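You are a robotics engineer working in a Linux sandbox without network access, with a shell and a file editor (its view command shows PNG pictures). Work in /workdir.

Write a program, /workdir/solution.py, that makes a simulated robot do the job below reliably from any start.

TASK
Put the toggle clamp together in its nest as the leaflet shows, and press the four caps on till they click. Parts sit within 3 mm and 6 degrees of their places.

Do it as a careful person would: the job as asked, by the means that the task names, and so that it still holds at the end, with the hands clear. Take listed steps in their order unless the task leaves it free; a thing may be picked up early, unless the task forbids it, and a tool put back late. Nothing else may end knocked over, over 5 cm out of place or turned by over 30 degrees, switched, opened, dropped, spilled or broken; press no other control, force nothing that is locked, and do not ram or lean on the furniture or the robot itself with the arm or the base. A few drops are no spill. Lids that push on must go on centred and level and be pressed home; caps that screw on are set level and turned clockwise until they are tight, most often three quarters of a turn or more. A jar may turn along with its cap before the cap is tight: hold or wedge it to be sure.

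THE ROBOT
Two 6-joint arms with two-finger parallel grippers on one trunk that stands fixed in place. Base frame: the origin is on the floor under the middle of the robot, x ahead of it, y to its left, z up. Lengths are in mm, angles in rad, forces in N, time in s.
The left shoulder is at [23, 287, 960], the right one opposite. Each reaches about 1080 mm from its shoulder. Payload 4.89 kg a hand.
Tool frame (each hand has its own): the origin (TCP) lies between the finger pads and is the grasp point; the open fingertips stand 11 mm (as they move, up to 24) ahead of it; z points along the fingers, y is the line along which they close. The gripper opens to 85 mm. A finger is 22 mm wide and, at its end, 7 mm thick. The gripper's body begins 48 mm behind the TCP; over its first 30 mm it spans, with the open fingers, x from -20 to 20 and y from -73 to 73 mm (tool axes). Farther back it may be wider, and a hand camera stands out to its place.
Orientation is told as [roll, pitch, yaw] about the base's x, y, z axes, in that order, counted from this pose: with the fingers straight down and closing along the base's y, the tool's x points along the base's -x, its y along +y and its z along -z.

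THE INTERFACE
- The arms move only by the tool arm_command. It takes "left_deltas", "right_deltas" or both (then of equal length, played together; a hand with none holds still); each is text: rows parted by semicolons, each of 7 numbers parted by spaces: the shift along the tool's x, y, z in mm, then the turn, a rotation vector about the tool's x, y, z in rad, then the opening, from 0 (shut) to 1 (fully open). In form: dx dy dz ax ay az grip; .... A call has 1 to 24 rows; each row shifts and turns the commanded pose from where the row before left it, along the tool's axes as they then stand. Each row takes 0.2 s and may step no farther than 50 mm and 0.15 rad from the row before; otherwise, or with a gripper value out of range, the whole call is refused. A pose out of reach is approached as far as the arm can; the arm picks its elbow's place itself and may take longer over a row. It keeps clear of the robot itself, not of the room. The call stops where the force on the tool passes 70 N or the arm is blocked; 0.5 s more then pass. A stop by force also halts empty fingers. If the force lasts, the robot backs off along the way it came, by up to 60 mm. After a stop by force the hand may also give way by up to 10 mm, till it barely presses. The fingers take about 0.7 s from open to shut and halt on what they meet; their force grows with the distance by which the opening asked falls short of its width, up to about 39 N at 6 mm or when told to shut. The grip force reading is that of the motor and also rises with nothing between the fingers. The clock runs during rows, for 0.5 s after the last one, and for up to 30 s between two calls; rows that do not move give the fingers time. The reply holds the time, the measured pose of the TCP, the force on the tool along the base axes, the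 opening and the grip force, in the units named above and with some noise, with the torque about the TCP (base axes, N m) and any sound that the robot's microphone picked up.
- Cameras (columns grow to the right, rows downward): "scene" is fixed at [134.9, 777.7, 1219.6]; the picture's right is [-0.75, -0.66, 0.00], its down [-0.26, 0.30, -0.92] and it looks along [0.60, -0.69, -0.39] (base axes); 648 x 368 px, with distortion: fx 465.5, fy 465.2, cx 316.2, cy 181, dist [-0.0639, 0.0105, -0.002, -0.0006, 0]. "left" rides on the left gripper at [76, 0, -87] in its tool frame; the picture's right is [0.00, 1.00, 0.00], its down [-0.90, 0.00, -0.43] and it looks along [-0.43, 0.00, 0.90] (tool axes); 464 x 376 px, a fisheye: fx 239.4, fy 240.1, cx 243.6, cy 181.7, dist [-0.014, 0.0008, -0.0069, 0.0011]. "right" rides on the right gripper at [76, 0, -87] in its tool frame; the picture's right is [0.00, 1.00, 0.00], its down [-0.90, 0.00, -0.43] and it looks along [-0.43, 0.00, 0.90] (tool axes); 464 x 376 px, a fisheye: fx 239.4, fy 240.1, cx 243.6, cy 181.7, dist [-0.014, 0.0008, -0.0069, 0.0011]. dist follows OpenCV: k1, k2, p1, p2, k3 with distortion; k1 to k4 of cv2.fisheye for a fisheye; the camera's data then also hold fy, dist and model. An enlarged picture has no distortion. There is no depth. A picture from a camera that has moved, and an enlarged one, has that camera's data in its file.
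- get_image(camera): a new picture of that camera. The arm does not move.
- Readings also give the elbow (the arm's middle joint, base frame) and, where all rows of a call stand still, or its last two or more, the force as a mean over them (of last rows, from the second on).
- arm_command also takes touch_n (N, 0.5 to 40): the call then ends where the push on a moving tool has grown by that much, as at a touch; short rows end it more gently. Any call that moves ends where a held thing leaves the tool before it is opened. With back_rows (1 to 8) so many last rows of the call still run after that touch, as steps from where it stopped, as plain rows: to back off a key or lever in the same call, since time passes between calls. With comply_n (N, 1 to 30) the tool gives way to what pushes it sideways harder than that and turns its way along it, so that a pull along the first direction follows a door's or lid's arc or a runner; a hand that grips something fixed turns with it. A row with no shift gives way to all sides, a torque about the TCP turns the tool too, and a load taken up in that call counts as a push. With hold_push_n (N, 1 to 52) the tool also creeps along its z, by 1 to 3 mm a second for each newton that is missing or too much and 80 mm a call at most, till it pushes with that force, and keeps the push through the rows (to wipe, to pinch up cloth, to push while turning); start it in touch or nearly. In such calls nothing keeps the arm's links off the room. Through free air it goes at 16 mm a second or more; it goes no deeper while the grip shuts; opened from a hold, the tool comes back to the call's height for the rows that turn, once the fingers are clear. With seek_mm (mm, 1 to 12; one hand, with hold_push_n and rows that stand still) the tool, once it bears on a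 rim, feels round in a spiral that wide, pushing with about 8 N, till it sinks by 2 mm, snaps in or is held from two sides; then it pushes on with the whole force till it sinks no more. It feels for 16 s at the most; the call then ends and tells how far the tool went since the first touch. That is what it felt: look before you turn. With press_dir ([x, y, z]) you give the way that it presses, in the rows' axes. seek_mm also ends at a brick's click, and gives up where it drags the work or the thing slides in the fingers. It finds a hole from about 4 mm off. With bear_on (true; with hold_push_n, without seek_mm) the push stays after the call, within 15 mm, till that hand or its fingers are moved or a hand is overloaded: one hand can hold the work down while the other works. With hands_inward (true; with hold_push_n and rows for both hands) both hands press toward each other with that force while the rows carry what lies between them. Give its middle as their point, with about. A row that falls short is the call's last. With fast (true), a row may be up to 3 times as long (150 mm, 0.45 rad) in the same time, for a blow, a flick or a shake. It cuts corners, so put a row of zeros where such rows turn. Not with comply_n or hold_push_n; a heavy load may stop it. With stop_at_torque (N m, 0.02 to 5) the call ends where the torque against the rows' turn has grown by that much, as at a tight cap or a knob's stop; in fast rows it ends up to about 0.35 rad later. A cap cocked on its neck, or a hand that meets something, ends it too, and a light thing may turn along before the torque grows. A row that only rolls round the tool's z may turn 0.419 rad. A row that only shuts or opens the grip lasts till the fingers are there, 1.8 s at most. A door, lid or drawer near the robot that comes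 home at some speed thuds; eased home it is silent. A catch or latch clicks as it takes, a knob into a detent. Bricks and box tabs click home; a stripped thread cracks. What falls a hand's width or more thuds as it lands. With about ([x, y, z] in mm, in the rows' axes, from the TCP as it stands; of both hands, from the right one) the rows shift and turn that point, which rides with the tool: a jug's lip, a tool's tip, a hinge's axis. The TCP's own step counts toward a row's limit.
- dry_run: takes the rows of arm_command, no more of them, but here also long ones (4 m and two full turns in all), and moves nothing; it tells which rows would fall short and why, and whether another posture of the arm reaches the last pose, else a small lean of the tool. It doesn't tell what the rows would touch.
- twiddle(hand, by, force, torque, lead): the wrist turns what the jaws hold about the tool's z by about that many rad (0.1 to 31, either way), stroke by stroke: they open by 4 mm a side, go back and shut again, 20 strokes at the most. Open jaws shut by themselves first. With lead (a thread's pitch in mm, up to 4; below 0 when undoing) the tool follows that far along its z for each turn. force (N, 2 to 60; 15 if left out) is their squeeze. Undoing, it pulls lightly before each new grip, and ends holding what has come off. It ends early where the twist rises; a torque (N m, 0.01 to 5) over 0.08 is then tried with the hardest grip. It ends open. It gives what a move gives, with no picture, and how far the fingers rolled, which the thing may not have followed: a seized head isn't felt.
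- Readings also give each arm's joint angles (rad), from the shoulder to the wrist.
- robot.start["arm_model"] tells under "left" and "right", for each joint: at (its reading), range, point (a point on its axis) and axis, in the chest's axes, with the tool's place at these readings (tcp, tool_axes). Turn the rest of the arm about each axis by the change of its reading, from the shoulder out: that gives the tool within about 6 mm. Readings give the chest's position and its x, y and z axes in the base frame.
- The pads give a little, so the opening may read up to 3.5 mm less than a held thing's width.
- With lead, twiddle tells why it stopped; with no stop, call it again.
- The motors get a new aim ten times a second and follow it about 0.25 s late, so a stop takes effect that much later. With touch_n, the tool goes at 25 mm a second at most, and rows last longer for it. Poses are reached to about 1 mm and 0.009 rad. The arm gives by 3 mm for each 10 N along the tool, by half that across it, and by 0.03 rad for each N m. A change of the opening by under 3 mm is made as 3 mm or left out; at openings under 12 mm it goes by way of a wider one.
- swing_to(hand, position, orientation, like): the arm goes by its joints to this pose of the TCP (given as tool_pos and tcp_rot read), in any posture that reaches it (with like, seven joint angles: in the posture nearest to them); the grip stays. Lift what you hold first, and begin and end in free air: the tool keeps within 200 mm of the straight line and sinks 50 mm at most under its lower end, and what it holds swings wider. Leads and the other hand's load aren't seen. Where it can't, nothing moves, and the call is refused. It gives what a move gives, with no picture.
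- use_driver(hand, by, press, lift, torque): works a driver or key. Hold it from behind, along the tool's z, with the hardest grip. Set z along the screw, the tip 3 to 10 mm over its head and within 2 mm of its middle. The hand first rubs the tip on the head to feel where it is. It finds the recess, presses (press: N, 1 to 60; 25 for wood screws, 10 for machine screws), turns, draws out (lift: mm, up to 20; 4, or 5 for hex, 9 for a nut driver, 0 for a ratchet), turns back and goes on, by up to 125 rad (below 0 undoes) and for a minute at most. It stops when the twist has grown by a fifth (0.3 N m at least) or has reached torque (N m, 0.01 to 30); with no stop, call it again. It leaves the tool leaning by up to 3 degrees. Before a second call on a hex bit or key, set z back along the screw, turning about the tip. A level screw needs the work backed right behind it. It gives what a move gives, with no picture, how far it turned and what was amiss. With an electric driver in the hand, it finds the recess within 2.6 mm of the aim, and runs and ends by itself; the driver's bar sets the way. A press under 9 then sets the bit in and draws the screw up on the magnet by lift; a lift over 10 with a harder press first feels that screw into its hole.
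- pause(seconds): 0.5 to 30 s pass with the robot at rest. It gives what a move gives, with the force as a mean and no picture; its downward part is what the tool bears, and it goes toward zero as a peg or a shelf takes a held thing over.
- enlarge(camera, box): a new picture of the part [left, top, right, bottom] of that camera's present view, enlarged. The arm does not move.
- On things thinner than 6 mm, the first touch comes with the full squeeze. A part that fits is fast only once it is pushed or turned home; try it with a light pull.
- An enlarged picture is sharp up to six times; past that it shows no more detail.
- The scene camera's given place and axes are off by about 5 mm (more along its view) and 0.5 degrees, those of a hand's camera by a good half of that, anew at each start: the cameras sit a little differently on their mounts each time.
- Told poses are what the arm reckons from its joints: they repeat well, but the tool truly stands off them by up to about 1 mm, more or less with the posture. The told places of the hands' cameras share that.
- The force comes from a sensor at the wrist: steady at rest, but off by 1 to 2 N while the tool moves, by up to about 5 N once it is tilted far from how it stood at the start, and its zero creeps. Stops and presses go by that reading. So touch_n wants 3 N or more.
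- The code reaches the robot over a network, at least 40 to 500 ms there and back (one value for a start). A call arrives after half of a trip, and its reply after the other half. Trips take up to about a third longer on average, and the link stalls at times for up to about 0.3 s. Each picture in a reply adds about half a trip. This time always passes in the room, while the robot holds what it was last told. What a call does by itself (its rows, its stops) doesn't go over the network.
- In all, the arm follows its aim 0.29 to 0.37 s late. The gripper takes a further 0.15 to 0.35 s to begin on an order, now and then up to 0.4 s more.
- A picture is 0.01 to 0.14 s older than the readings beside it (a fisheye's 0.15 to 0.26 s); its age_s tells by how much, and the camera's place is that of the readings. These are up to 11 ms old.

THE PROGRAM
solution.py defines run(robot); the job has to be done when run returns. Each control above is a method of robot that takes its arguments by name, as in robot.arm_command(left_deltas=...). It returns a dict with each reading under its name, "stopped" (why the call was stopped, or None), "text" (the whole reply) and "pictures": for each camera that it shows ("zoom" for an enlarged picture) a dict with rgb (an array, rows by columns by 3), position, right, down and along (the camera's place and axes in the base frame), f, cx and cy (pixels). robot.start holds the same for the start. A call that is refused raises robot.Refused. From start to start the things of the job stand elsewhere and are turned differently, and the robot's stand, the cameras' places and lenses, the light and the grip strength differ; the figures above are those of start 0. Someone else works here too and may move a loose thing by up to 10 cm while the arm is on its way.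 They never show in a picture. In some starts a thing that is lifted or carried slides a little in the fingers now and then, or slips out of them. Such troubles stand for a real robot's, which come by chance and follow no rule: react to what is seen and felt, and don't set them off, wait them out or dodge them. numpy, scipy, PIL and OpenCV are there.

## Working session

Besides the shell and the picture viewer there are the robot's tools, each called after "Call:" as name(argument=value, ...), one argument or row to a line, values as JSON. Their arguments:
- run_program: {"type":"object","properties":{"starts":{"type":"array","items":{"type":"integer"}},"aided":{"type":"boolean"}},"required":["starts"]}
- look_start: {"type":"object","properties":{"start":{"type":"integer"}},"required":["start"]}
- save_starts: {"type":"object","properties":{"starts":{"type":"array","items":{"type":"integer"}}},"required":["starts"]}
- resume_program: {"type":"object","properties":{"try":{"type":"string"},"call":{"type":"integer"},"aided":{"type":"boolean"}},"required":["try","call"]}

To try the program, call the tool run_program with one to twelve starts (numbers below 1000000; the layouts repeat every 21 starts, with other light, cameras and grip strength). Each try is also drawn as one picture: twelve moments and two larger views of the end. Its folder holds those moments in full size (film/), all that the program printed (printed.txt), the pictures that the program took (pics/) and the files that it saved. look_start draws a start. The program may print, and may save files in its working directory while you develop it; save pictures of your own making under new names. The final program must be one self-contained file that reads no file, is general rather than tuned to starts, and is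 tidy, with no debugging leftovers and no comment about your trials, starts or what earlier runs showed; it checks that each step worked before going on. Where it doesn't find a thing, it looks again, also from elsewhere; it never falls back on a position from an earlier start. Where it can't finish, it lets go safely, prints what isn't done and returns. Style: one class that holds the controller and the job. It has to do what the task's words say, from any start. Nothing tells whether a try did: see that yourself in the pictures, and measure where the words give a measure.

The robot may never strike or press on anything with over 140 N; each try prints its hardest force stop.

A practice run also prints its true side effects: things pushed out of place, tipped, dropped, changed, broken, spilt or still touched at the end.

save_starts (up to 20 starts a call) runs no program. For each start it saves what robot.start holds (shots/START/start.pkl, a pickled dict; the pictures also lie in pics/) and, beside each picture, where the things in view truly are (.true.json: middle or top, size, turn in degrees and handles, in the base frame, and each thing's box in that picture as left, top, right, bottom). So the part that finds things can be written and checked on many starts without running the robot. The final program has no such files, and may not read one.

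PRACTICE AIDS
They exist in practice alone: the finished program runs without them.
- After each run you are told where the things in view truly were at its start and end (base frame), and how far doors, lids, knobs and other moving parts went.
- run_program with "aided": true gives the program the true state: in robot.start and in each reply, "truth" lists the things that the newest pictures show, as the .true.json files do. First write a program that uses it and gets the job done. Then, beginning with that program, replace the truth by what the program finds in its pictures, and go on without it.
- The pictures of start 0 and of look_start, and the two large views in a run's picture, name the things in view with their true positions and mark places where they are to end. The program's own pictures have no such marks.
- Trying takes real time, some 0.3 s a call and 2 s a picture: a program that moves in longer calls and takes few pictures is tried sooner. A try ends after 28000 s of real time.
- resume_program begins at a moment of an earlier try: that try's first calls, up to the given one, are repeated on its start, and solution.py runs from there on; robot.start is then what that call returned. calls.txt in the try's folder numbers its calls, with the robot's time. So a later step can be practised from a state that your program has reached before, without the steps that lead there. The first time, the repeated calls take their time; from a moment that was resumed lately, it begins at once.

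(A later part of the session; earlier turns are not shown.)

```bash
cd /workdir; cp -r src /tmp/src_bak6; cat src/10_head.py
```

```text
"""Assemble the toggle clamp in its nest, in the order of the leaflet.

Lengths are in mm, angles in rad and poses are 4 x 4 matrices. The nest's frame has its origin on the
plate under socket A, x along the plate toward the spindle's block, y away from the label and z up.
"""
from functools import cache, reduce
from itertools import product
from types import SimpleNamespace

import cv2
import numpy as np
from scipy.optimize import least_squares
from scipy.spatial.transform import Rotation

HANDS = ("right", "left")
UP = np.array([0.0, 0.0, 1.0])
FINGERS_DOWN = np.diag([-1.0, 1.0, -1.0])
FULL_GAP = 85.0
NOMINAL_BENCH_HEIGHT = 740.0
BENCH_BROWN = np.array([144.0, 109.0, 86.0])
WALL_GAP = 10.0  # between the bench and the walls
LEAFLET_OUTLINE, LEAFLET_SLOPE = ((-210, 0), (210, 0), (210, 297), (-210, 297)), np.radians(60)
STAND_MIDDLE, STAND_EXTENT = (0, 148.5, -150), (210, 148.5, 150)  # the leaflet and all behind it, in its frame
PLATE = 8.0  # thickness of the nest's plate and of the parts board
SOCKETS = {"A": (0.0, 0.0), "B": (-1.0, 33.0), "C": (0.0, 68.0), "D": (50.0, 66.0)}
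SOCKET_FLOOR, PIN_TIP = 13.0, 49.0
FIXTURES, SMALL = ("board", "rest"), ("pin", "bush", "cap")
TILTS = {"pin": (0, 95.8), "bush": (0, 90), "cap": (0, 90), "lower cheek": (-9,), "spindle": (92,)}  # at rest, degrees
ROUND = (*SMALL, "spindle")
GRIPS = {  # a point between the pads, the turn that lays y along the closing line, the width, the faces' extents in x and z
    "pin": [((0, 0, 19), (0, 0, 0), 8, (0, 0), (-12, 12))],
    "bush": [((0, 0, 6), (0, 0, 0), 14, (0, 0), (-6, 6))],
    "cap": [((0, 0, 6), (0, 0, 0), 16, (0, 0), (-6, 5.5))],
    "spindle": [((0, 0, -39), (0, 0, 0), 8, (0, 0), (-20, 20))],
    "link": [((0, 17.5, 4), (0, 0, np.pi / 2), 19, (-17, 17), (-4, 2))],
    "lower cheek": [((9, -1.5, 2), (0, 0, 0), 35, (-18, 16), (-2, 2))],
    "upper cheek": [((32, -17, 12), (0, 0, 0), 4, (-30, 30), (-8, 7))],
    "arm": [((x, -1.7, 6), (0, 0, 0), 22.5, (-20, 20), (-6, 6)) for x in (40, 60)],
    "handle": [((-0.2, 7, 6), (0, 0, np.pi / 2), 23.7, (-12, 13), (-6, 6))],
}
CHEEK_FACES = [((x, y, 2), (np.pi / 2, 0, 0), 4, (-10, 10), (-12, 12)) for x, y in ((-4, -2), (54, -2), (50, 30), (50, 64))]
ROUGH_GRIPS = {  # good enough to shift a part, not to fit it; from any side
    "bush": [((0, 0, 6), (np.pi / 2, 0, 0), 12, (-5, 5), (-5, 5))],
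    "cap": [((0, 0, 6.5), (np.pi / 2, 0, 0), 13, (-2, 2), (-2, 2))],
    "spindle": [((0, 0, z), (0, 0, 0), width, (0, 0), (-half, half)) for z, width, half in ((-73, 20, 8), (0, 8, 11), (15, 13.6, 3))],
    "link": [((0, 17.5, 2), (np.pi / 2, 0, 0), 4, (-8, 8), (-24, 24))],
    "arm": [*(((x, -1.7, 6), (0, 0, 0), 22.5, (-20, 20), (-6, 6)) for x in (22, 60, 80, 100)),
            *(((x, -1.7, 6), (np.pi / 2, 0, 0), 12, (-20, 20), (-11, 11)) for x in (25, 75, 105))],
    "handle": [((-66, 33, 6), (0, 0, 0), 22, (-20, 12), (-7, 7)), ((-66, 33, 6), (np.pi / 2, 0, 0), 18, (-20, 12), (-9, 9)),
               *GRIPS["handle"]],
    "lower cheek": [*(((0, y, 2), (bank, 0, 0), width, (-9, 25), (top - 4, top))
                      for bank, y, width, top in ((-0.3, -1.5, 36, -3), (-0.14, -1.5, 36, 0), (0.14, -2, 37, 0), (0.3, -3, 38, -3))),
                    ((32, -17, -8), (0, 0, 0), 4, (-30, 30), (-7, 8)), *CHEEK_FACES],
    "upper cheek": [((9, -1.5, 2), (0, 0, 0), 35, (-18, 16), (-2, 2)), *GRIPS["upper cheek"], *CHEEK_FACES],
}
TOPPLES = ((0.85, 0), (-0.85, 0), (0, 1.1), (0, -1.1))  # leans from which a flat part falls back on its underside
SLANTS = ((0, 0.6, -1), (0.6, 0, -1), (-0.6, 0, -1))  # lines of sight for checking the work
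SEAT_SPREADS = ((0.7, 0.7, 1.5, 0.01, 0.01, 0.015), (2, 2, 8, 0.15, 0.15, 0.03))  # of a part that is, and is not, seated
CAMERA_SPREAD = (2, 2, 3, 0.005, 0.005, 0.005)  # how far a hand camera may sit from its told place
PLAY = 3.0  # between each open finger and the part
TOUCH = 4.0  # N
CRUISE = 72.0  # no part reaches this height, so hands travel above it
TIME_LIMIT = 3000.0  # s

ARM_BASE = {"left": np.array([60.0, 420.0, 960.0]), "right": np.array([60.0, -420.0, 960.0])}
WRIST_OFFSET = {"left": -134.0, "right": 134.0}
UPPER_ARM, FOREARM, WRIST_LINK, WRIST_TO_TCP = 425.0, 392.0, 100.0, 242.0
ARM_RADIUS = 62.0
TUCKED = (-0.2, 1.9, 0.0, 0.0)  # shoulder, elbow, pitch and bank of an arm that is drawn back


# ---------------------------------------------------------------- poses

def turn(x=0.0, y=0.0, z=0.0):
    """The rotation matrix of a rotation vector."""
    return cv2.Rodrigues(np.array([x, y, z], float))[0]


def angles(rotation):
    """The rotation vector of a rotation matrix."""
    return Rotation.from_matrix(rotation).as_rotvec()


def pose(place=(0, 0, 0), rotation=np.eye(3)):
    result = np.eye(4)
    result[:3, :3], result[:3, 3] = rotation, place
    return result


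def shifted(poses, by):
    result = np.array(poses)
    result[..., :3, 3] += by
    return result


def carry(frame, points):
    return np.asarray(points, float) @ frame[:3, :3].T + frame[:3, 3]


def carry_all(frames, points):
    return points @ frames[:, :3, :3].transpose(0, 2, 1) + frames[:, None, :3, 3]


def unit(vectors):
    return vectors / np.maximum(np.linalg.norm(vectors, axis=-1, keepdims=True), 1e-9)


def ramp(values, low, high):
    return np.clip((values - low) / (high - low), 0, 1)


def circle(count):
    return np.arange(count) * 2 * np.pi / count


def disc(radius):
    return np.uint8(np.hypot(*np.mgrid[-int(radius):int(radius) + 1, -int(radius):int(radius) + 1]) <= radius + 0.3)


inverse = np.linalg.inv
length = np.linalg.norm


def seat(socket, z, rotation=np.eye(3)):
    return pose((*SOCKETS[socket], z), rotation)


STEPS = [*(("pin", seat(socket, SOCKET_FLOOR)) for socket in "ABCD"),
         ("lower cheek", seat("A", 20)), ("link", seat("B", 20, turn(z=-1 / 35))),
         ("bush", seat("A", 24)), ("bush", seat("D", 24)),
         ("handle", seat("A", 24)), ("arm", seat("C", 24)),
         ("link", seat("B", 36, turn(z=-1 / 35))), ("upper cheek", seat("A", 36)),
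         *(("cap", seat(socket, 40)) for socket in "ABCD"),
         ("spindle", pose((130.4, 66, 30), turn(x=-np.pi / 2)))]


# ---------------------------------------------------------------- shapes

def trace(corners, step, closed=True):
    """Evenly spread points along a polygon, and its direction at each."""
    corners = np.asarray(corners, float)
    points, ways = [], []
    for a, b in zip(corners if closed else corners[:-1], np.roll(corners, -1, 0)):
        count = max(1, round(length(b - a) / step))
        points.append(a + (np.arange(count)[:, None] + 0.5) / count * (b - a))
        ways.append(np.tile(unit(b - a), (count, 1)))
    return np.vstack(points), np.vstack(ways)


def ring(radius, centre=(0, 0), count=24):
    return np.add(centre, radius * np.c_[np.cos(circle(count)), np.sin(circle(count))])


def box(x0, x1, y0, y1):
    return [(x0, y0), (x1, y0), (x1, y1), (x0, y1)]


def at_height(points, z):
    return np.c_[points, np.full(len(points), float(z))]


def stencil(outlines):
    """A test for points that lie clearly within the first outline and outside the others."""
    low, high = np.min(outlines[0], 0) - 1, np.max(outlines[0], 0) + 1
    scale = min(8.0, 900 / max(high - low))
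    mask = np.zeros(np.ceil((high - low) * scale).astype(int)[::-1], np.uint8)
    for index, outline in enumerate(outlines):
        cv2.fillPoly(mask, [np.int32((np.array(outline) - low) * scale * 16)], int(index == 0), shift=4)
    mask = cv2.erode(mask, np.ones((5, 5), np.uint8)).astype(bool)

    def within(x, y):
        column = np.clip((x - low[0]) * scale + 0.5, 0, mask.shape[1] - 1).astype(int)
        return mask[np.clip((y - low[1]) * scale + 0.5, 0, mask.shape[0] - 1).astype(int), column]
    return within


def prism(colour, outline, z0, z1, holes=(), step=2.5, rims=None):
    """A plate with round holes (x, y, radius). While it lies flat, pictures show its edges at the heights rims."""
    loops = [np.array(outline, float)] + [ring(r, (x, y)) for x, y, r in holes]
    within = stencil(loops)
    low, high = loops[0].min(0), loops[0].max(0)
    grain = max(0.7, max(high - low) / 450)
    x, y = np.meshgrid(np.arange(low[0], high[0], grain), np.arange(low[1], high[1], grain))
    face = np.c_[x.ravel(), y.ravel()][within(x, y).ravel()]
    wall = np.vstack([trace(loop, grain)[0] for loop in loops])
    skin = [at_height(face, z0), at_height(face, z1)] + [at_height(wall, z) for z in np.arange(z0, z1 + 0.1, 0.8)]
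    edges, all_edges = ([(at_height(p, z), at_height(way, 0)) for p, way in (trace(loop, step) for loop in loops) for z in heights]
                        for heights in ((z0, z1) if rims is None else rims, (z0, z1)))
    sides = unit(np.roll(loops[0], -1, 0) - loops[0])
    corners = loops[0][(sides * np.roll(sides, 1, 0)).sum(1) < 0.5]
    all_edges += [trace([(*corner, z0), (*corner, z1)], step, False) for corner in corners]
    return SimpleNamespace(colour=colour, skin=np.vstack(skin), edges=edges, all_edges=all_edges, flanks=[],
                           holds=lambda p: within(p[..., 0], p[..., 1]) & (p[..., 2] > z0 + 0.2) & (p[..., 2] < z1 - 0.2))


def lathe(colour, profile, rims, centre=(0, 0)):
    """A turned body: its profile (radius, z) runs up the outside; the rims are looked for in pictures."""
    profile = np.array(profile, float)
    within = stencil([profile if profile[:, 0].min() > 0 else np.where(profile == 0, (-2, 0), profile)])
    skin = [at_height(ring(r, centre, int(9 * r) + 1), z) for r, z in trace(profile, 0.7)[0] if r > 0]
    edges = []
    for r, z in rims:
        points, ways = trace(ring(r, centre, max(12, round(4 * r))), np.inf)
        edges.append((at_height(centre + r * unit(points - centre), z), at_height(ways, 0)))
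    flanks = [trace((a, b), 1.5, False) for a, b in zip(profile, profile[1:]) if b[1] - a[1] > 2.5 and a[0] > 0]
    return SimpleNamespace(colour=colour, skin=np.vstack(skin), edges=edges, all_edges=edges, flanks=flanks, centre=np.array(centre),
                           holds=lambda p: within(np.hypot(p[..., 0] - centre[0], p[..., 1] - centre[1]), p[..., 2]))


def thinned(points, step):
    return points[np.unique(np.round(points / step) @ (1, 4096, 4096 ** 2), return_index=True)[1]]


def shape(*solids):
    skin = np.vstack([solid.skin for solid in solids])
    middle = (skin.min(0) + skin.max(0)) / 2
    edges = [edge for solid in solids for edge in solid.edges]
    return SimpleNamespace(solids=solids, skin=skin, middle=middle, radius=length(skin - middle, axis=1).max(),
                           sparse=thinned(skin, 3),
                           points=np.vstack([e[0] for e in edges]), ways=np.vstack([e[1] for e in edges]))


def all_round(form):
    """A shape with the edges that it may show in any attitude: all but the seams between its solids."""
    points, ways = [], []
    for solid in form.solids:
        for spots, directions in solid.all_edges:
            inward = spots + unit(solid.skin.mean(0) - spots) * 0.4 + np.sign(solid.skin.mean(0) - spots) * 0.4
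            free = ~np.any([other.holds(inward) & (other is not solid) for other in form.solids], 0)
            points.append(spots[free])
            ways.append(directions[free])
    return SimpleNamespace(**{**vars(form), "points": np.vstack(points), "ways": np.vstack(ways)})


def post(radius, top, centre):
    return lathe("dark", [(0, 0), (radius, 0), (radius, top), (0, top)], [(radius, top)], centre)


@cache
def build_shapes():
    """The parts and fixtures, each in its own frame. A flat part's origin lies under one of its holes."""
    cheek = [(-17, -19), (67, -19), (67, 16), (63.2, 72), (56.2, 79.5), (44, 79.5), (37, 72), (25, 16), (-9, 16), (-17, 8)]
    cheek_holes = [(0, 0, 4.4), (50, 66, 4.4)]
    flange = box(-17, 67, -19, -15)
    link = [(9.5 * np.cos(a), 9.5 * np.sin(a) + (35 if k < 9 else 0))
            for k, a in enumerate(np.r_[np.linspace(0, np.pi, 9), np.linspace(np.pi, 2 * np.pi, 9)])]
    arm = [(-11, -5), (-4, -13), (126, -13), (126, 9), (-4, 10), (-11, 5)]
    handle = [(-12, -5), (-5.5, -12), (5, -12), (12, -5), (11.5, 39), (5.5, 45), (-12, 45), (-12, 41), (-50.5, 40.5),
              (-50.5, 25.5), (-12, 21)]
    sleeve = [(-135, 25), (-132, 22), (-53.5, 22), (-50.5, 25), (-50.5, 41), (-53.5, 44), (-132, 44), (-135, 41)]
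    socket = [(0, 0), (10.4, 0), (10.4, 20), (6.9, 20), (6.9, SOCKET_FLOOR), (0, SOCKET_FLOOR)]
    nut = [(4, 0), (6.8, 0), (6.8, 6.7), (4, 6.7)]
    return {
        "pin": shape(lathe("brass", [(0, 0), (6.55, 0), (6.55, 6.1), (4, 6.1), (4, 31), (2.25, 36), (0, 36)],
                           [(6.55, 0), (6.55, 6.1), (2.25, 36)])),
        "bush": shape(lathe("bronze", [(4.4, 0), (7, 0), (7, 12), (4.4, 12)],
                            [(6.9, 0.2), (6.9, 11.8), (4.7, 0.2), (4.7, 11.8)])),
        "cap": shape(lathe("dark", [(4.3, 0), (8, 0), (8, 11.5), (4, 12.7), (0, 13), (0, 11), (4.3, 11)],
                           [(7.9, 0.1), (8, 11.5), (4.5, 0)])),
        "link": shape(prism("brass", link, 0, 4, [(0, 0, 4.4), (0, 35, 4.4)], step=2)),
        "lower cheek": shape(prism("steel", cheek, 0, 4, cheek_holes, rims=[4]),
                             prism("steel", flange, -15, 0.5, rims=[-15], step=5)),
        "upper cheek": shape(prism("steel", cheek, 0, 4, cheek_holes, rims=[4]),
                             prism("steel", flange, 3.5, 19, rims=[19], step=4)),
        "arm": shape(prism("steel", arm, 0, 12, [(0, 0, 4.4), (50, -2, 7.4)], rims=[12]),
                     prism("steel", box(125, 136, -13, 9), 0, 2, rims=[]),
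                     prism("steel", box(134.8, 144, -13, 9), 0, 12, rims=[12])),
        "handle": shape(prism("steel", handle, 0, 12, [(0, 0, 7.4), (-1, 33, 4.4)], rims=[12], step=2),
                        prism("red", sleeve, -3, 15, rims=[13.5], step=6)),
        "spindle": shape(lathe("dark", [(0, -83), (8, -83), (10, -81), (10, -65), (6, -60), (0, -60)], [(8, -83), (6, -60)]),
                         lathe("steel", [(0, -61), (4, -61), (4, 25.3), (0, 25.3)], [(3.8, 25.3)]),
                         *(lathe("steel", np.add(nut, (0, z)), [(6.5, z), (6.5, z + 6.7)]) for z in (-18.4, 11.7))),
        "nest": shape(prism("blue", box(-145, 159.5, -40, 100), -PLATE, 0, rims=[-0.3], step=8),
                      *(lathe("dark", socket, [(10.37, 20), (6.9, 20)], centre) for centre in SOCKETS.values()),
                      post(7, 20.4, (49.2, 5.1)), post(7, 24.3, (97.4, 66.1)), post(8, 20.8, (-100, 33.4)),
                      prism("dark", box(118.3, 141.9, -9.7, 2.3), 0, 19.8, rims=[19.8]),
                      prism("steel", box(-114, -36, -34, -16), -1, 0.2, rims=[]),
                      *(prism("dark", ring(7, centre), 0, 6, rims=[]) for centre in product((-133, 149), (-28, 88.5)))),
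        "board": shape(prism("wood", box(-100, 100, -85, 85), 0, PLATE, rims=[PLATE], step=8),
                       *(prism("wood", box(-4, 96, y - 3, y + 3), 0, 18, rims=[18], step=8) for y in (44, 66)),
                       *(prism("steel", ring(3, (x, 56), 8), 0, 18, rims=[18]) for x in (-74, -29))),
        "rest": shape(prism("wood", box(-120, 120, -50, 50), 0, 4, rims=[4], step=8),
                      *(prism("wood", box(-120, 120, y - 4, y + 4), 0, 24, rims=[24], step=8) for y in (-30, 12))),
        "bench": shape(prism("bench", box(-590, 610, -220, 480), -PLATE - 3, -PLATE, rims=[-PLATE], step=20)),
        "leaflet": shape(prism("steel", LEAFLET_OUTLINE, -3, 0, rims=[0], step=8)),
    }


def fingertip(gap):
    """How far the fingertips stand ahead of the TCP at an opening."""
    return np.sqrt(57.15 ** 2 - (gap / 2 - 5.8) ** 2) - 32.55


def gripper_boxes(gap):
    """The gripper as boxes [[low corner], [high corner]] in the tool's frame."""
    tip, inner = fingertip(gap), gap / 2
    finger = np.array([[(-11, inner, tip - 37.5), (11, inner + 7, tip)],
                       [(-7.5, inner + 6, tip - 42), (7.5, inner + 13.5, tip - 6)],
                       [(-19.5, inner, tip - 65), (19.5, inner + 16, tip - 38)],
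                       [(-14, inner + 14, tip - 70), (14, inner + 34, tip - 44)]])
    body = [[(-20, -42, -100), (20, 42, -48)], [(-14, -73, -95), (14, 73, -52)], [(-38, -38, -215), (38, 38, -100)],
            [(-57, -17, -122), (-28, 17, -82)], [(38, -6, -127), (70, 6, -103)], [(65, -15, -118), (98, 15, -83)]]
    return np.concatenate([finger, np.sort(finger * (1, -1, 1), axis=1), body])


def box_skin(corners, step):
    axes = [np.linspace(a, b, int(np.ceil((b - a) / step)) + 1) for a, b in zip(*corners)]
    points = np.stack(np.meshgrid(*axes), -1).reshape(-1, 3)
    return points[((points == corners[0]) | (points == corners[1])).any(1)]


@cache
def gripper_skin(width):
    """Points on the gripper, both shut on a part of this width and opened around it."""
    return np.vstack([box_skin(corners, step) for gap in (width, width + 2 * PLAY)
                      for corners, step in zip(gripper_boxes(gap), 2 * [4, 5, 8, 9] + 6 * [14])])


@cache
def gripper_hull(gap):
    """Fewer points on the gripper, at one opening."""
    return thinned(np.vstack([box_skin(corners, 20) for corners in gripper_boxes(gap)]), 10)


def fingertip_corners(width):
    sides = (-width / 2 - PLAY - 7, -width / 2, width / 2, width / 2 + PLAY + 7)
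    return at_height(np.array(list(product((-11, 0, 11), sides))), fingertip(width + 2 * PLAY))


def holds_for(name, grip, rough):
    """The poses of the tool, in a part's frame, that take it by a grip, and what speaks against each."""
    form, centre, axes, width, along, up = build_shapes()[name], grip[0], turn(*grip[1]), *grip[2:]
    leans = circle(48) if name in ROUND else circle(72) if rough else np.radians(np.arange(-45, 46, 5))
    pad = np.array(list(product(np.arange(-9, 9.1, 2.25), (0.4, 1.2, 2.2, 3.3, 4.5, 6, 8.5, 11))))
    faces = np.mgrid[along[0]:along[1] + 0.1:1, 0:1, up[0]:up[1] + 0.1:0.5].reshape(3, -1).T
    body = (thinned(form.skin, 2) - centre) @ axes
    body = body[np.abs(body[:, 1]) < width / 2 + 40]
    boxes = gripper_boxes(width + 2 * PLAY)[[0, 1, 2, 8]] + [(-1.5, 0, 0), (1.5, 0, 0.5)]
    boxes[0, 0, 1] -= PLAY - 0.9
    tools, costs = [], []
    for rotation in turns(leans, 1) @ FINGERS_DOWN:
        places = np.c_[pad[:, 0], 0 * pad[:, 0], fingertip(width) - pad[:, 1]]
        touched, skin = faces @ rotation + places[:, None], body @ rotation + places[:, None]
        bite = np.minimum(11 - np.abs(touched[..., 0]), fingertip(width) - touched[..., 2])
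        skin[..., 1] = np.abs(skin[..., 1])
        free = ~np.any([((skin > low) & (skin < high)).all(2).any(1) for low, high in boxes], 0)
        for place, depth in zip(places[free & (bite.max(1) > 1.95)], bite[free & (bite.max(1) > 1.95)]):
            contact = faces[depth > 0.3]
            lever = length(centre + axes @ contact.mean(0) - form.sparse.mean(0))
            costs.append(0.4 * rough + 2 / depth.max() + 5 / (length(np.ptp(contact, axis=0)) + 0.5) + lever / 100)
            tools.append(pose(centre, axes @ rotation) @ pose(-place))
    flips = [np.eye(4)] if name in ROUND else [np.eye(4), pose(rotation=turn(z=np.pi))]
    return SimpleNamespace(tools=np.vstack([tools @ flip for flip in flips]), costs=np.tile(costs, len(flips)), width=width)


@cache
def all_holds(name, rough):
    return [holds_for(name, grip, rough) for grip in (ROUGH_GRIPS if rough else GRIPS).get(name, ())]


def along_pads(tool):
    """The steepest way up that keeps to the plane of the finger pads."""
    return unit(UP - tool[2, 1] * tool[:3, 1])


def twins(name, frame):
    """The poses at which a part looks as it does at frame."""
    if name in ROUND:
        rolls = np.arctan2(frame[2, 1], frame[2, 0]) + np.array((0, -0.35, 0.35) if name in SMALL else (0,))
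        spins = circle(48) if abs(frame[2, 2]) > 0.7 else np.r_[rolls, rolls + np.pi]
        frames = np.array([frame @ pose(rotation=turn(z=spin)) for spin in spins])
        return np.vstack([frames, frames @ pose((0, 0, 12), turn(y=np.pi))]) if name == "bush" else frames
    flips = np.pi * np.eye(4, 3)[::-1] if name == "link" else np.zeros((1, 3))
    return np.array([frame @ pose((0, 17.5, 2), turn(*flip)) @ pose((0, -17.5, -2)) for flip in flips])


def attitudes(name):
    """Rotations that spread evenly over all the ways in which a part may lie or lean."""
    result = []
    for tilt in np.radians(np.arange(0, 91 if name in ("bush", "link") else 181, 15 if name in ROUND else 22.5)):
        spins = [0] if name in ROUND else circle(max(1, round(14 * np.sin(tilt))))
        yaws = circle(max(1, round((24 if name in SMALL else 48) * (np.sin(tilt) if name in ROUND else 1))))
        result += [turn(z=yaw) @ turn(x=tilt) @ turn(z=spin) for spin in spins for yaw in yaws]
    return result


def outline_from(form, eye):
    """The edges and flanks of a shape, seen from eye (in the shape's frame): points and directions."""
    points, ways = [form.points], [form.ways]
    for solid in form.solids:
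        for spots, slopes in solid.flanks:
            off = eye[:2] - solid.centre
            cosine = (spots[:, 0] + slopes[:, 0] / slopes[:, 1] * (eye[2] - spots[:, 1])) / max(length(off), 1e-6)
            seen = np.abs(cosine) < 0.9
            for side in (-1, 1):
                azimuth = np.arctan2(off[1], off[0]) + side * np.arccos(cosine[seen])
                out = np.c_[np.cos(azimuth), np.sin(azimuth)]
                points.append(np.c_[solid.centre + out * spots[seen, :1], spots[seen, 1]])
                ways.append(np.c_[out * slopes[seen, :1], slopes[seen, 1]])
    return np.vstack(points), np.vstack(ways)


def pose_gap(form, first, second):
    """How far a shape's points lie apart at two poses, at the most. A round shape's spin does not count."""
    points = form.sparse * UP if all(solid.flanks for solid in form.solids) else form.sparse
    return length(carry(first, points) - carry(second, points), axis=1).max()


def lies_in(part, seat):
    """Whether a part lies in a seat. The upper cheek tips about its two pins till the caps hold it down."""
    if part.name == "upper cheek":
        holes = at_height([SOCKETS["A"], SOCKETS["D"]], 0)
        return length(carry(part.frame, holes) - carry(seat, holes), axis=1).max() < 4.5
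    if part.name in ROUND:
        return pose_gap(part.form, seat, part.frame) < 3
    turned = length(angles(part.frame[:3, :3] @ seat[:3, :3].T))
    return length(middle_of(part) - carry(seat, part.form.middle)) < 3 and turned < np.radians(5)


def sunk(thing, others):
    """The share of a thing that would lie within other things or under the bench top."""
    points = carry(thing.frame, thing.form.sparse)
    inside = [solid.holds(carry(inverse(other.frame), points)) for other in others for solid in other.form.solids]
    return np.any([points[:, 2] < -PLATE - 1.5, *inside], 0).mean()


def hidden_by(form, frame, points, eye):
    """Which of the points a shape at the pose frame hides from eye."""
    back = inverse(frame)
    points, eye = carry(back, points), carry(back, eye)
    steps = np.r_[0.7, 1.3, np.arange(2, 16), np.arange(16, 75, 2.5)]
    rays = points[:, None] + steps[:, None] * unit(eye - points)[:, None]
    return np.any([solid.holds(rays).any(1) for solid in form.solids], 0)


# ---------------------------------------------------------------- pictures

def camera_pose(picture):
    axes = Rotation.from_matrix(np.c_[picture["right"], picture["down"], picture["along"]])
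    return pose(picture["position"], axes.as_matrix())


def project(view, points):
    """The pixels at which a view shows points."""
    x, y, z = np.moveaxis((points - view.camera[:3, 3]) @ view.camera[:3, :3], -1, 0)
    if view.model == "fisheye":
        r = np.hypot(x, y) + 1e-9
        angle = np.minimum(np.arctan2(r, z), 1.4)
        scale = angle * np.polyval(np.r_[view.dist[::-1], 1], angle ** 2) / r
        x, y = x * scale, y * scale
    else:
        x, y = x / np.maximum(z, 1), y / np.maximum(z, 1)
        if view.model == "radial":
            k1, k2, p1, p2, k3 = view.dist
            r2 = np.minimum(x * x + y * y, 2)
            scale = 1 + r2 * (k1 + r2 * (k2 + r2 * k3))
            x, y = x * scale + 2 * p1 * x * y + p2 * (r2 + 2 * x * x), y * scale + p1 * (r2 + 2 * y * y) + 2 * p2 * x * y
    return np.stack([view.cx + view.fx * x, view.cy + view.fy * y], -1)


def sample(image, pixels):
    pixels = np.float32(pixels)
    return cv2.remap(image, pixels[..., 0], pixels[..., 1], cv2.INTER_LINEAR, borderMode=cv2.BORDER_REPLICATE)


def behind_gripper(view, points, margin=1.0):
    """Which of the points the camera's own gripper hides."""
    hidden = np.zeros(len(points), bool)
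    if view.tool is None:
        return hidden
    back = inverse(view.tool)
    eye = carry(back, view.camera[:3, 3])
    way = carry(back, points) - eye
    near = way[:, 0] < -0.5 * way[:, 2]
    way = way[near]
    boxes = gripper_boxes(view.gap)[:10] + margin * np.array([(-1, -0.7, -1), (1, 0.7, 1)])
    crossings = (boxes[:, :, None] - eye) / np.where(np.abs(way) < 1e-6, 1e-6, way)
    enter, leave = crossings.min(1).max(-1), crossings.max(1).min(-1)
    hidden[near] = ((enter < leave) & (enter < 1) & (leave > 0)).any(0)
    return hidden


def in_picture(view, pixels):
    height, width = view.rgb.shape[:2]
    inside = (pixels > 2).all(-1) & (pixels[..., 0] < width - 3) & (pixels[..., 1] < height - 3)
    if view.model == "fisheye":
        inside &= length(pixels - (view.cx, view.cy), axis=-1) < 0.98 * view.fx
    return inside


def visible(view, points):
    return in_picture(view, project(view, points)) & ~behind_gripper(view, points)
```

```bash
cd /workdir; cat src/20_vision.py src/30_motion.py
```

```text
def on_level(view, pixels, z):
    """The points at the height z that an enlarged picture shows at pixels."""
    pixels = np.asarray(pixels, float)
    rays = np.c_[(pixels - (view.cx, view.cy)) / (view.fx, view.fy), np.ones(len(pixels))] @ view.camera[:3, :3].T
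    return view.camera[:3, 3] + rays * (z - view.camera[2, 3]) / np.minimum(rays[:, 2:], -0.05)


def plan_view(view, centre, half, step, known):
    """The picture as laid on the level of centre (rows along y, columns along x), and where it shows that level."""
    x, y = np.meshgrid(*(np.arange(-round(h / step), round(h / step) + 1) * step for h in np.broadcast_to(half, 2)))
    points = np.stack([x, y, 0 * x], -1) + centre
    pixels_per_step = step * view.fx / length(centre - view.camera[:3, 3])
    image = cv2.GaussianBlur(view.smooth, (0, 0), 0.4 * pixels_per_step) if pixels_per_step > 1.5 else view.smooth
    pixels, seen = project(view, points), visible(view, points.reshape(-1, 3)).reshape(x.shape)
    for thing in known:
        seen &= sample(cv2.dilate(silhouette(view, carry(thing.frame, thing.form.skin), 1), disc(2)), pixels) == 0
    return sample(image, pixels), seen


def tints(view, colours):
    """How much redder, bluer and brighter colours are than the bench top in the same camera."""
    red, green, blue = np.moveaxis(np.log(colours + 4) - view.bench_colour, -1, 0)
    return red - green, blue - green, (red + green + blue) / 3


def likeness(view, colours, material):
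    """How much colours look like a material, from 0 to 1. Metal may glare and lose its colour."""
    warm, cool, bright = tints(view, colours)
    grey = ramp(cool - warm, 0.04, 0.14) * ramp(cool - warm, 0.64, 0.52)
    return {
        "bench": lambda: ramp(np.hypot(warm, cool), 0.16, 0.08) * ramp(np.abs(bright), 0.45, 0.3),
        "blue": lambda: ramp(cool - warm, 0.45, 0.62) * ramp(cool, 0.15, 0.3),
        "wood": lambda: ramp(cool, -0.04, -0.11) * ramp(cool, -0.45, -0.35) * ramp(np.abs(warm), 0.2, 0.12),
        "brass": lambda: np.maximum(ramp(cool, -0.26, -0.38) * ramp(warm, 0.22, 0.12),
                                    ramp(warm, -0.05, -0.12) * ramp(cool, 0.1, -0.02) * ramp(bright, -0.3, 0)),
        "bronze": lambda: np.maximum(ramp(warm, 0.04, 0.14) * ramp(warm, 0.7, 0.55), 0.6 * ramp(bright, 0.3, 0.5)),
        "red": lambda: ramp(warm, 0.25, 0.5),
        "dark": lambda: np.maximum(grey * ramp(bright, 0.2, 0), ramp(bright, -0.45, -0.75) * ramp(warm, 0.1, 0.03)),
        "steel": lambda: grey * ramp(bright, -0.2, 0.15) * ramp(cool, -0.03, 0.04),
    }[material]()


def woodiness(view, points):
    """How many more of the points a view shows as wood than as bench top."""
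    pixels = project(view, points)
    colours = sample(view.smooth, pixels[None])[0]
    return (likeness(view, colours, "wood") - likeness(view, colours, "bench"))[in_picture(view, pixels)].sum()


def silhouette(view, points, shrink):
    """The pixels that points of a skin cover in a picture shrunk to about a pixel a millimetre."""
    height, width = np.round(np.multiply(view.rgb.shape[:2], shrink)).astype(int)
    columns, rows = np.round((project(view, points) + 0.5) * shrink - 0.5).astype(int).T
    inside = (columns >= 0) & (columns < width) & (rows >= 0) & (rows < height)
    mask = np.zeros((height, width), np.uint8)
    mask[rows[inside], columns[inside]] = 1
    return cv2.morphologyEx(mask, cv2.MORPH_CLOSE, disc(2))


def standing_out(features, surface):
    """Where a surface's pixels differ in colour from what lies around them, shadows and stains aside."""
    if surface.sum() < 50:
        return np.zeros_like(surface)
    around = typical = np.median(features[surface], 0)
    for limit in (0.17, 0.11, 0.085):
        off = features - around
        odd = length(off[..., :2], axis=2) * (1 + np.abs(off[..., 2])) + 0.25 * np.maximum(off[..., 2] - 0.15, 0) > limit
        plain = np.float32(surface & ~odd)[..., None]
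        sums = cv2.blur(np.dstack([features * plain, plain]), (45, 45)) + 0.02 * np.r_[typical, 1]
        around = sums[..., :3] / sums[..., 3:]
    return odd & surface


def edge_matches(view, points, ways, reach):
    """For points on a shape's edges: the picture's best edge within reach (px), its normal and its strength."""
    pixels = project(view, points)
    along = unit(project(view, points + 0.1 * ways) - pixels)
    normal = along[:, ::-1] * (-1, 1)
    steps = np.arange(-np.ceil(reach) - 1.5, np.ceil(reach) + 1.6, 0.5)
    across = pixels[:, None] + steps[:, None] * normal[:, None]
    profile = np.mean([sample(view.smooth, across + k * along[:, None]) for k in (-1.5, 0, 1.5)], 0)
    slope, steps = length(profile[:, 4:] - profile[:, :-4], axis=2), steps[2:-2]
    peaks = (slope[:, 1:-1] >= slope[:, :-2]) & (slope[:, 1:-1] >= slope[:, 2:])
    merit = peaks * np.sqrt(slope[:, 1:-1]) * np.exp(-0.8 * (steps[1:-1] / reach) ** 2)
    best, rows = merit.argmax(1) + 1, np.arange(len(points))
    before, peak, after = (slope[rows, best + k] for k in (-1, 0, 1))
    offset = steps[best] + 0.25 * np.clip((before - after) / np.minimum(before - 2 * peak + after, -1e-6), -2, 2)
    contrast = peak / (profile[rows, best + 2].mean(1) + 20)
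    return pixels + offset[:, None] * normal, normal, ramp(contrast, 0.03, 0.14) * peaks.any(1)


def unhidden(view, points, things):
    """Which of the points a view shows, with these things in the way."""
    seen = visible(view, points)
    for thing in things:
        if seen.any():
            seen[seen] = ~hidden_by(thing.form, thing.frame, points[seen], view.camera[:3, 3])
    return seen


def seen_outline(view, thing, others=()):
    points, ways = outline_from(thing.form, carry(inverse(thing.frame), view.camera[:3, 3]))
    points, ways = carry(thing.frame, points), ways @ thing.frame[:3, :3].T
    seen = unhidden(view, points, [thing, *others])
    seen &= np.abs((unit(points - view.camera[:3, 3]) * ways).sum(1)) < 0.97
    return points[seen], ways[seen]


def middle_of(thing):
    return carry(thing.frame, thing.form.middle)


def pixels_per_mm(view, point):
    return view.fx / length(point - view.camera[:3, 3])


def fit(thing, views, spread, reaches, others=(), axes=np.eye(3), camera_spread=None):
    """Move a thing till its edges lie on those in the views, looking for them within the reaches (mm) in turn.

    spread tells how far it may be off along and about the axes. With camera_spread the views' common camera is
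    moved as well.
    """
    spread = np.r_[spread, np.full(6, 1e-6) if camera_spread is None else camera_spread]
    start, centre, cameras = thing.frame, middle_of(thing), [view.camera for view in views]
    change = np.zeros(12)
    for reach in reaches:
        rows, misses, weights = [], [], []
        for view in views:
            points, ways = seen_outline(view, thing, others)
            if len(points) < 5:
                continue
            scale = pixels_per_mm(view, centre)
            reach_px = max(1.5, reach * scale)
            found, normal, strength = edge_matches(view, points, ways, reach_px)
            pixels = project(view, points)
            pull = np.stack([((project(view, points + 0.1 * e) - pixels) * normal).sum(1) for e in np.eye(3)], 1) * 10
            eye, lens = view.camera[:3, 3], view.camera[:3, :3]
            rows.append(np.c_[pull @ axes, np.cross(points - centre, pull) @ axes,
                              -pull @ lens, -np.cross(points - eye, pull) @ lens] / (0.45 * reach_px))
            misses.append(((found - pixels) * normal).sum(1) / (0.45 * reach_px))
            weights.append(strength)
        if not rows:
            break
        rows, misses, weights, step = np.vstack(rows) * spread, np.hstack(misses), np.hstack(weights), np.zeros(12)
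        for _ in range(5):
            weighted = rows.T * 0.3 * weights / (1 + (misses - rows @ step) ** 2) ** 1.5
            step = np.linalg.solve(weighted @ rows + np.eye(12), weighted @ misses - change / spread)
        change += step * spread
        thing.frame = pose(centre + axes @ change[:3], turn(*axes @ change[3:6])) @ pose(-centre) @ start
        if camera_spread is not None:
            for view, camera in zip(views, cameras):
                view.camera = camera @ pose(change[6:9], turn(*change[9:]))


def agreement(view, thing, others=()):
    """How well a view bears out a thing: the shares of its edges and of its colours that are found."""
    points, ways = seen_outline(view, thing, others)
    if len(points) < 10:
        return 0.0, 0.0
    reach = max(1.5, 0.7 * pixels_per_mm(view, middle_of(thing)))
    found, _, strength = edge_matches(view, points, ways, reach)
    edges = np.mean(strength * (length(found - project(view, points), axis=1) <= reach))
    colours = []
    for solid in thing.form.solids:
        points = carry(thing.frame, solid.skin[::len(thing.form.skin) // 400 | 1])
        points = points[unhidden(view, points, [thing, *others])]
        if len(points):
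            colours.append(likeness(view, sample(view.smooth, project(view, points)[None])[0], solid.colour))
    return edges, np.hstack(colours).mean() if colours else 0.0


def turn_cap(cap, views):
    """Turn a cap's pose end for end if the views show its dark hole at the other end."""
    shades = []
    for z, out in ((0, -1), (12.8, 1)):
        hole, rim = (carry(cap.frame, at_height(ring(radius), z)) for radius in (3.6, 5.6))
        ratios = [np.median(np.divide(*(sample(view.smooth, project(view, points)[None])[0].mean(1) + 10 for points in (hole, rim))))
                  for view in views if visible(view, rim).all() and pixels_per_mm(view, rim[0]) > 1
                  and out * unit(view.camera[:3, 3] - rim[0]) @ cap.frame[:3, 2] > 0.5]
        shades.append(np.mean(ratios) if ratios else 0.8)
    if shades[1] < shades[0]:
        cap.frame = cap.frame @ pose((0, 0, 13), turn(x=np.pi))


def match(thing, views, near, far, others=(), axes=np.eye(3)):
    """Fit a thing that is most likely within the spread near of its pose, else within far.

    Return the share of its edges that the views then bear out.
    """
    start, centre = thing.frame, middle_of(thing)
    jolts = np.random.default_rng(0).normal(size=(24, 6)) * far * 0.7
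    best = (-1.0, start)
    for spread, widest, jolt in [(near, 2, np.zeros(6)), *((far, widest, np.zeros(6)) for widest in (3, 6, 10)),
                                 *((far, 4, jolt) for jolt in jolts)]:
        thing.frame = pose(centre + axes @ jolt[:3], turn(*axes @ jolt[3:])) @ pose(-centre) @ start
        fit(thing, views, spread, np.geomspace(widest, 0.45, 4 + widest // 2), others, axes)
        edges, colours = np.mean([agreement(view, thing, others) for view in views], 0)
        if edges > best[0] + 0.04 and (colours > 0.2 or spread is near):
            best = (edges, thing.frame)
        if best[0] > 0.86:
            break
    share, thing.frame = best
    return share


def search(view, form, postures, centre, reach, step, known=()):
    """Slide a shape, in each of its postures, over a view around centre; return (merit, pose), the best first.

    What the known things cover is left out.
    """
    eye, size = view.camera[:3, 3], int(1.25 * form.radius / step) + 5
    image, seen = plan_view(view, centre, np.round(np.divide(reach, step) + size) * step, step, known)
    dx, dy = (cv2.Sobel(image, cv2.CV_32F, *order) / (4 * (image.mean(2, keepdims=True) + 20)) for order in ((1, 0), (0, 1)))
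    edge_maps = []
    for angle in circle(8)[:4]:
        across, along = (length(dx * np.cos(a) + dy * np.sin(a), axis=2) for a in (angle + np.pi / 2, angle))
        edge_maps.append(cv2.GaussianBlur(np.float32(ramp(across - along, 0.03, 0.25) * seen), (0, 0), 0.8))
    materials = {solid.colour for solid in form.solids}
    colour_maps = {m: np.float32(np.where(seen, likeness(view, image, m), 0.3)) for m in materials}
    skins = [(solid.colour, thinned(solid.skin, 0.7 * step)) for solid in form.solids]

    def cells(points):
        level = eye + (points - eye) * (centre[2] - eye[2]) / (points[:, 2:] - eye[2])
        return (level - centre)[:, :2] / step + size

    def stamp(spots):
        columns, rows = np.clip(np.round(spots).astype(int), 0, 2 * size).T
        return np.bincount(rows * (2 * size + 1) + columns, minlength=(2 * size + 1) ** 2).reshape(2 * size + 1, -1)

    def slide(picture, template):
        return cv2.matchTemplate(picture, np.float32(template), cv2.TM_CCORR)

    results = []
    for posture in postures:
        frame = shifted(posture, (centre - carry(posture, form.middle)) * (1, 1, 0))
        points, ways = outline_from(form, carry(inverse(frame), eye))
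        points, ways = carry(frame, points), ways @ frame[:3, :3].T
        shown = ~hidden_by(form, frame, points, eye)
        spots = cells(points[shown])
        heading = cells(points[shown] + ways[shown]) - spots
        bins = np.round(np.arctan2(heading[:, 1], heading[:, 0]) / (np.pi / 4)).astype(int) % 4
        merit = sum(slide(edge_maps[k], stamp(spots[bins == k])) for k in range(4)) / len(spots)
        areas = {m: sum(stamp(cells(carry(frame, skin))) for colour, skin in skins if colour == m) > 0 for m in materials}
        whole = np.any(list(areas.values()), 0)
        halo = cv2.dilate(np.uint8(whole), np.ones((7, 7), np.uint8)) > cv2.dilate(np.uint8(whole), np.ones((3, 3), np.uint8))
        for m, area in areas.items():
            merit += slide(colour_maps[m], area / whole.sum() - 0.5 * halo / halo.sum() * area.sum() / whole.sum())
        best = np.unravel_index(merit.argmax(), merit.shape)
        results.append((merit[best], shifted(frame, np.r_[(best - (np.array(merit.shape) - 1) / 2)[::-1] * step, 0])))
    return sorted(results, key=lambda result: -result[0])


def fit_camera(nest, views):
    """Fit the nest to views of one hand camera along with that camera's seat, which is returned as a correction."""
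    marks = at_height(np.array([*SOCKETS.values(), (97, 66), (49, 5)]), 20)
    cameras, sightings, yaws = [view.camera for view in views], [], np.arange(-0.06, 0.07, 0.02)
    for view in views:
        nest.frame = search(view, nest.form, [pose(rotation=turn(z=a)) for a in yaws], nest.form.middle * (1, 1, 0), 30, 1)[0][1]
        fit(nest, [view], (2, 2, 5, 0.004, 0.004, 0.02), (2.5, 2, 1.5, 1, 0.7))
        sightings.append(project(view, carry(nest.frame, marks)))
        yaws = angles(nest.frame[:3, :3])[2:]

    def misses(x):
        nest.frame = pose(x[:3], turn(z=x[3] / 400))
        for view, camera in zip(views, cameras):
            view.camera = camera @ pose(x[4:7], turn(*x[7:] / 400))
        return np.r_[np.ravel([project(view, carry(nest.frame, marks)) for view in views]) - np.ravel(sightings), 0.2 * x[4:]]
    misses(least_squares(misses, np.zeros(10), loss="soft_l1").x)
    fit(nest, views, (3, 3, 3, 1e-4, 1e-4, 0.02), (1.2, 1, 0.7, 0.5, 0.5), camera_spread=CAMERA_SPREAD)
    return inverse(cameras[0]) @ views[0].camera


# ---------------------------------------------------------------- arms

def turns(angle, axis):
    return Rotation.from_rotvec(np.outer(angle, np.eye(3)[axis])).as_matrix()


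def joints_for(hand, tools):
    """Azimuth, shoulder, elbow, pitch, bank and roll for poses in the base frame, and which are in easy reach."""
    wrist = tools[:, :3, 3] - WRIST_TO_TCP * tools[:, :3, 2] - ARM_BASE[hand]
    radius = np.sqrt(np.maximum(wrist[:, 0] ** 2 + wrist[:, 1] ** 2 - WRIST_OFFSET[hand] ** 2, 1))
    azimuth = np.arctan2(wrist[:, 1], wrist[:, 0]) - np.arctan2(WRIST_OFFSET[hand], radius)
    rest = turns(-azimuth, 2) @ tools[:, :3, :3] @ FINGERS_DOWN
    pitch, bank = np.arctan2(-rest[:, 0, 2], rest[:, 2, 2]), np.arcsin(np.clip(-rest[:, 1, 2], -1, 1))
    roll = np.arctan2(rest[:, 1, 0], rest[:, 1, 1])
    out, up = radius - WRIST_LINK * np.cos(pitch), wrist[:, 2] - WRIST_LINK * np.sin(pitch)
    elbow = np.arccos(np.clip((out ** 2 + up ** 2 - UPPER_ARM ** 2 - FOREARM ** 2) / (2 * UPPER_ARM * FOREARM), -1, 1))
    shoulder = np.arctan2(out, up) - np.arctan2(FOREARM * np.sin(elbow), UPPER_ARM + FOREARM * np.cos(elbow))
    easy = (elbow > 0.28) & (elbow < 2.5) & (shoulder > -0.5) & (np.abs(roll) < 2.97) & (np.abs(bank) < 1.15)
    return np.c_[azimuth, shoulder, elbow, pitch, bank, roll], easy & (pitch > -0.8)


def arm_at(hand, joints):
    """The tool's poses and the centres of balls that enclose the arm, in the base frame."""
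    azimuth, shoulder, elbow, pitch, bank, roll = joints.T
    heading = turns(azimuth, 2)
    out, side = heading[:, :, 0], heading[:, :, 1] * WRIST_OFFSET[hand]

    def link(size, from_vertical):
        return size * (np.sin(from_vertical)[:, None] * out + np.cos(from_vertical)[:, None] * UP)
    knee = ARM_BASE[hand] + link(UPPER_ARM, shoulder)
    knuckle = knee + link(FOREARM, shoulder + elbow)
    wrist = knuckle + side + link(WRIST_LINK, np.pi / 2 - pitch)
    tools = np.tile(np.eye(4), (len(joints), 1, 1))
    tools[:, :3, :3] = heading @ turns(-pitch, 1) @ turns(bank, 0) @ turns(roll, 2) @ FINGERS_DOWN
    tools[:, :3, 3] = wrist + WRIST_TO_TCP * tools[:, :3, 2]
    return tools, np.stack([knee, (knee + knuckle) / 2, knuckle, knuckle + side, wrist, wrist + 60 * tools[:, :3, 2]], 1)


class ClampAssembler:
    """Finds the parts, plans how to hold them and fits them one by one. Poses are in the nest's frame."""

    def __init__(self, robot):
        self.robot = robot
        self.readings = robot.start
        self.shapes = build_shapes()
        self.base = {camera: np.eye(4) for camera in (*HANDS, "scene")}  # the base frame, as each camera reckons it
        self.correction = {camera: np.eye(4) for camera in self.base}
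        self.bench_colour = {camera: np.log(BENCH_BROWN) for camera in self.base}
        self.mount = {hand: inverse(self.tool(hand)) @ camera_pose(robot.start["pictures"][hand]) for hand in HANDS}
        self.aim = {hand: self.tool(hand) for hand in HANDS}  # the commanded poses, in the base frame
        self.gap = {hand: FULL_GAP for hand in HANDS}
        self.bench = None  # its least and greatest x and y
        self.nest = self.thing("nest", np.eye(4))
        self.leaflet = None
        self.things = []
        self.hands = {}  # those that reach the nest, with the views by which each was calibrated
        self.held = None
        self.lost = []  # places where a part went missing
        self.setbacks = []  # poses of the tool at which taking or fitting a part failed
        self.clicks = 0

    def thing(self, name, frame):
        return SimpleNamespace(name=name, form=self.shapes[name], frame=frame, edges=0.0, colours=0.0,
                               fitted=False, extra=False, fallen=False)

    # ------------------------------------------------------------ moving

    def tool(self, hand):
        rotation = Rotation.from_euler("xyz", self.readings[f"{hand}_tcp_rot"]).as_matrix() @ FINGERS_DOWN
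        return self.base[hand] @ pose(self.readings[f"{hand}_tool_pos"], rotation)

    def opening(self, hand):
        return self.readings[f"{hand}_gripper_width"]

    def command(self, hand, steps, **options):
        """One call that shifts and turns the commanded pose by steps; return why it stopped, if it did."""
        rows = [(*step[:3, 3], *angles(step[:3, :3]), self.gap[hand] / FULL_GAP) for step in steps]
        text = ";".join(" ".join(f"{value:.5f}" for value in row) for row in rows)
        self.readings = self.robot.arm_command(**{f"{hand}_deltas": text}, **options)
        self.clicks += sum(line.count("snap") for line in self.readings["text"].splitlines() if line.startswith("heard"))
        aim = reduce(np.matmul, steps, self.aim[hand])
        error = inverse(self.base[hand] @ aim) @ self.tool(hand)
        trust = 1 if self.readings["stopped"] or "hold_push_n" in options or length(error[:3, 3]) > 3 else 0.2
        self.aim[hand] = aim @ pose(trust * error[:3, 3], turn(*trust * angles(error[:3, :3])))
        return self.readings["stopped"]

    def send(self, hand, poses, **options):
        """Lead the tool through poses; return why it stopped, if it did."""
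        return self.command(hand, inverse([self.base[hand] @ self.aim[hand], *poses[:-1]]) @ np.array(poses), **options)

    def stand(self, hand, rows=1, **options):
        return self.command(hand, [np.eye(4)] * rows, **options)

    def slide(self, hand, goal, step=40.0, **options):
        """Move in a straight line; return why it stopped, if it did."""
        start = self.tool(hand)
        shift, spin = goal[:3, 3] - start[:3, 3], angles(goal[:3, :3] @ start[:3, :3].T)
        count = int(max(min(length(shift) / step, 22), length(spin) / 0.13)) + 1
        shares = np.arange(1, count + 1) / count
        return self.send(hand, [pose(start[:3, 3] + s * shift, turn(*s * spin) @ start[:3, :3]) for s in shares], **options)

    def press(self, hand, force, rows, **options):
        """Push straight down with a force."""
        down = self.tool(hand)[:3, :3].T @ -UP
        return self.stand(hand, rows, hold_push_n=force, press_dir=down.tolist(), **options)

    def set_gap(self, hand, gap):
        self.gap[hand] = gap
        self.stand(hand)

    def joints(self, hand, tools):
        return joints_for(hand, inverse(self.base[hand]) @ tools)

    def room_clearance(self, points):
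        """How far points lie from the walls, which stand behind the bench and to its right, and from the leaflet's stand."""
        stand = np.abs(carry(inverse(self.leaflet.frame), points) - STAND_MIDDLE) - STAND_EXTENT
        walls = (self.bench[1] + WALL_GAP - points[..., :2]).min(-1)
        return np.minimum(walls, length(np.maximum(stand, 0), axis=-1) + np.minimum(stand.max(-1), 0) - 6)

    def arm_clearance(self, hand, joints, gap=FULL_GAP):
        """For postures: how clear of the room the arm and its gripper are, and the gripper's lowest height."""
        tools, balls = arm_at(hand, joints)
        balls, hull = carry(self.base[hand], balls), carry_all(self.base[hand] @ tools, gripper_hull(gap))
        arm = np.minimum(self.room_clearance(balls), balls[..., 2] - 30).min(1) - ARM_RADIUS
        return np.minimum(arm, self.room_clearance(hull).min(1)), hull[..., 2].min(1)

    def route(self, hand, goal):
        """Poses that lead the tool to a goal by the arm's joints, clear of the room and of the parts."""
        ends = self.joints(hand, np.array([self.tool(hand), goal]))[0]
        gap = self.gap[hand] if self.held is None else self.held.width
        load = gripper_hull(gap)[:1] if self.held is None else carry(self.held.in_hand, thinned(self.held.form.sparse, 12))

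        def margins(joints):
            room, lowest = self.arm_clearance(hand, joints, gap)
            carried = carry_all(self.base[hand] @ arm_at(hand, joints)[0], load)
            return np.c_[room, self.room_clearance(carried).min(1), lowest - CRUISE, carried[..., 2].min(1) - CRUISE]
        least = np.minimum(margins(ends).min(0) - 2, (8, 8, -4, -4))
        tucked = np.c_[ends[:, 0], np.tile(TUCKED, (2, 1)), ends[:, 5]]
        for first, second in sorted(product((0, 0.1, 0.25, 0.5, 1), repeat=2), key=sum):
            stops = [ends[0], *(ends + np.array([[first], [second]]) * (tucked - ends)), ends[1]]
            joints = np.vstack([np.linspace(a, b, 60) for a, b in zip(stops, stops[1:])])
            if (margins(joints[::2]) >= least).all():
                tools = self.base[hand] @ arm_at(hand, joints)[0]
                turned = Rotation.from_matrix(tools[1:, :3, :3] @ tools[:-1, :3, :3].transpose(0, 2, 1)).magnitude()
                rows = np.r_[0, np.cumsum(np.maximum(length(np.diff(tools[:, :3, 3], axis=0), axis=1) / 42, turned / 0.13))]
                marks = np.linspace(0, rows[-1], int(rows[-1]) + 2)[1:]
                return list(self.base[hand] @ arm_at(hand, np.array([np.interp(marks, rows, q) for q in joints.T]).T)[0])
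        raise RuntimeError(f"the {hand} arm has no free way")

    def travel(self, hand, goal):
        """Go to a goal through free air, with the other arm out of the way, and come to rest there."""
        other = HANDS[hand == "right"]
        for mover, end in ((other, self.parking(other)), (hand, goal)):
            if mover == other and length((self.tool(other) - end)[:3, 3]) < 20:
                continue
            poses = self.route(mover, end) + [end]
            while poses:
                stopped = self.send(mover, poses[:24])
                if stopped and self.held is not None and self.opening(hand) < self.held.width / 2:
                    return
                if stopped or length((self.tool(mover) - poses[:24][-1])[:3, 3]) > 7:
                    raise RuntimeError(f"the {mover} arm did not get through ({stopped or 'it fell short'})")
                poses = poses[24:]

    def parking(self, hand):
        """A pose drawn back from the bench, turned as far outward as the room allows."""
        outward = -np.sign(WRIST_OFFSET[hand]) * np.arange(0.7, -0.8, -0.1)
        ahead = np.arctan2(*(inverse(self.base["scene"])[:2, 3] - ARM_BASE["left"][:2] * (1, 0))[::-1])
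        joints = np.c_[ahead + outward, np.tile((*TUCKED, 0), (len(outward), 1))]
        return self.base[hand] @ arm_at(hand, joints)[0][np.argmax(self.arm_clearance(hand, joints)[0] > 40)]
```

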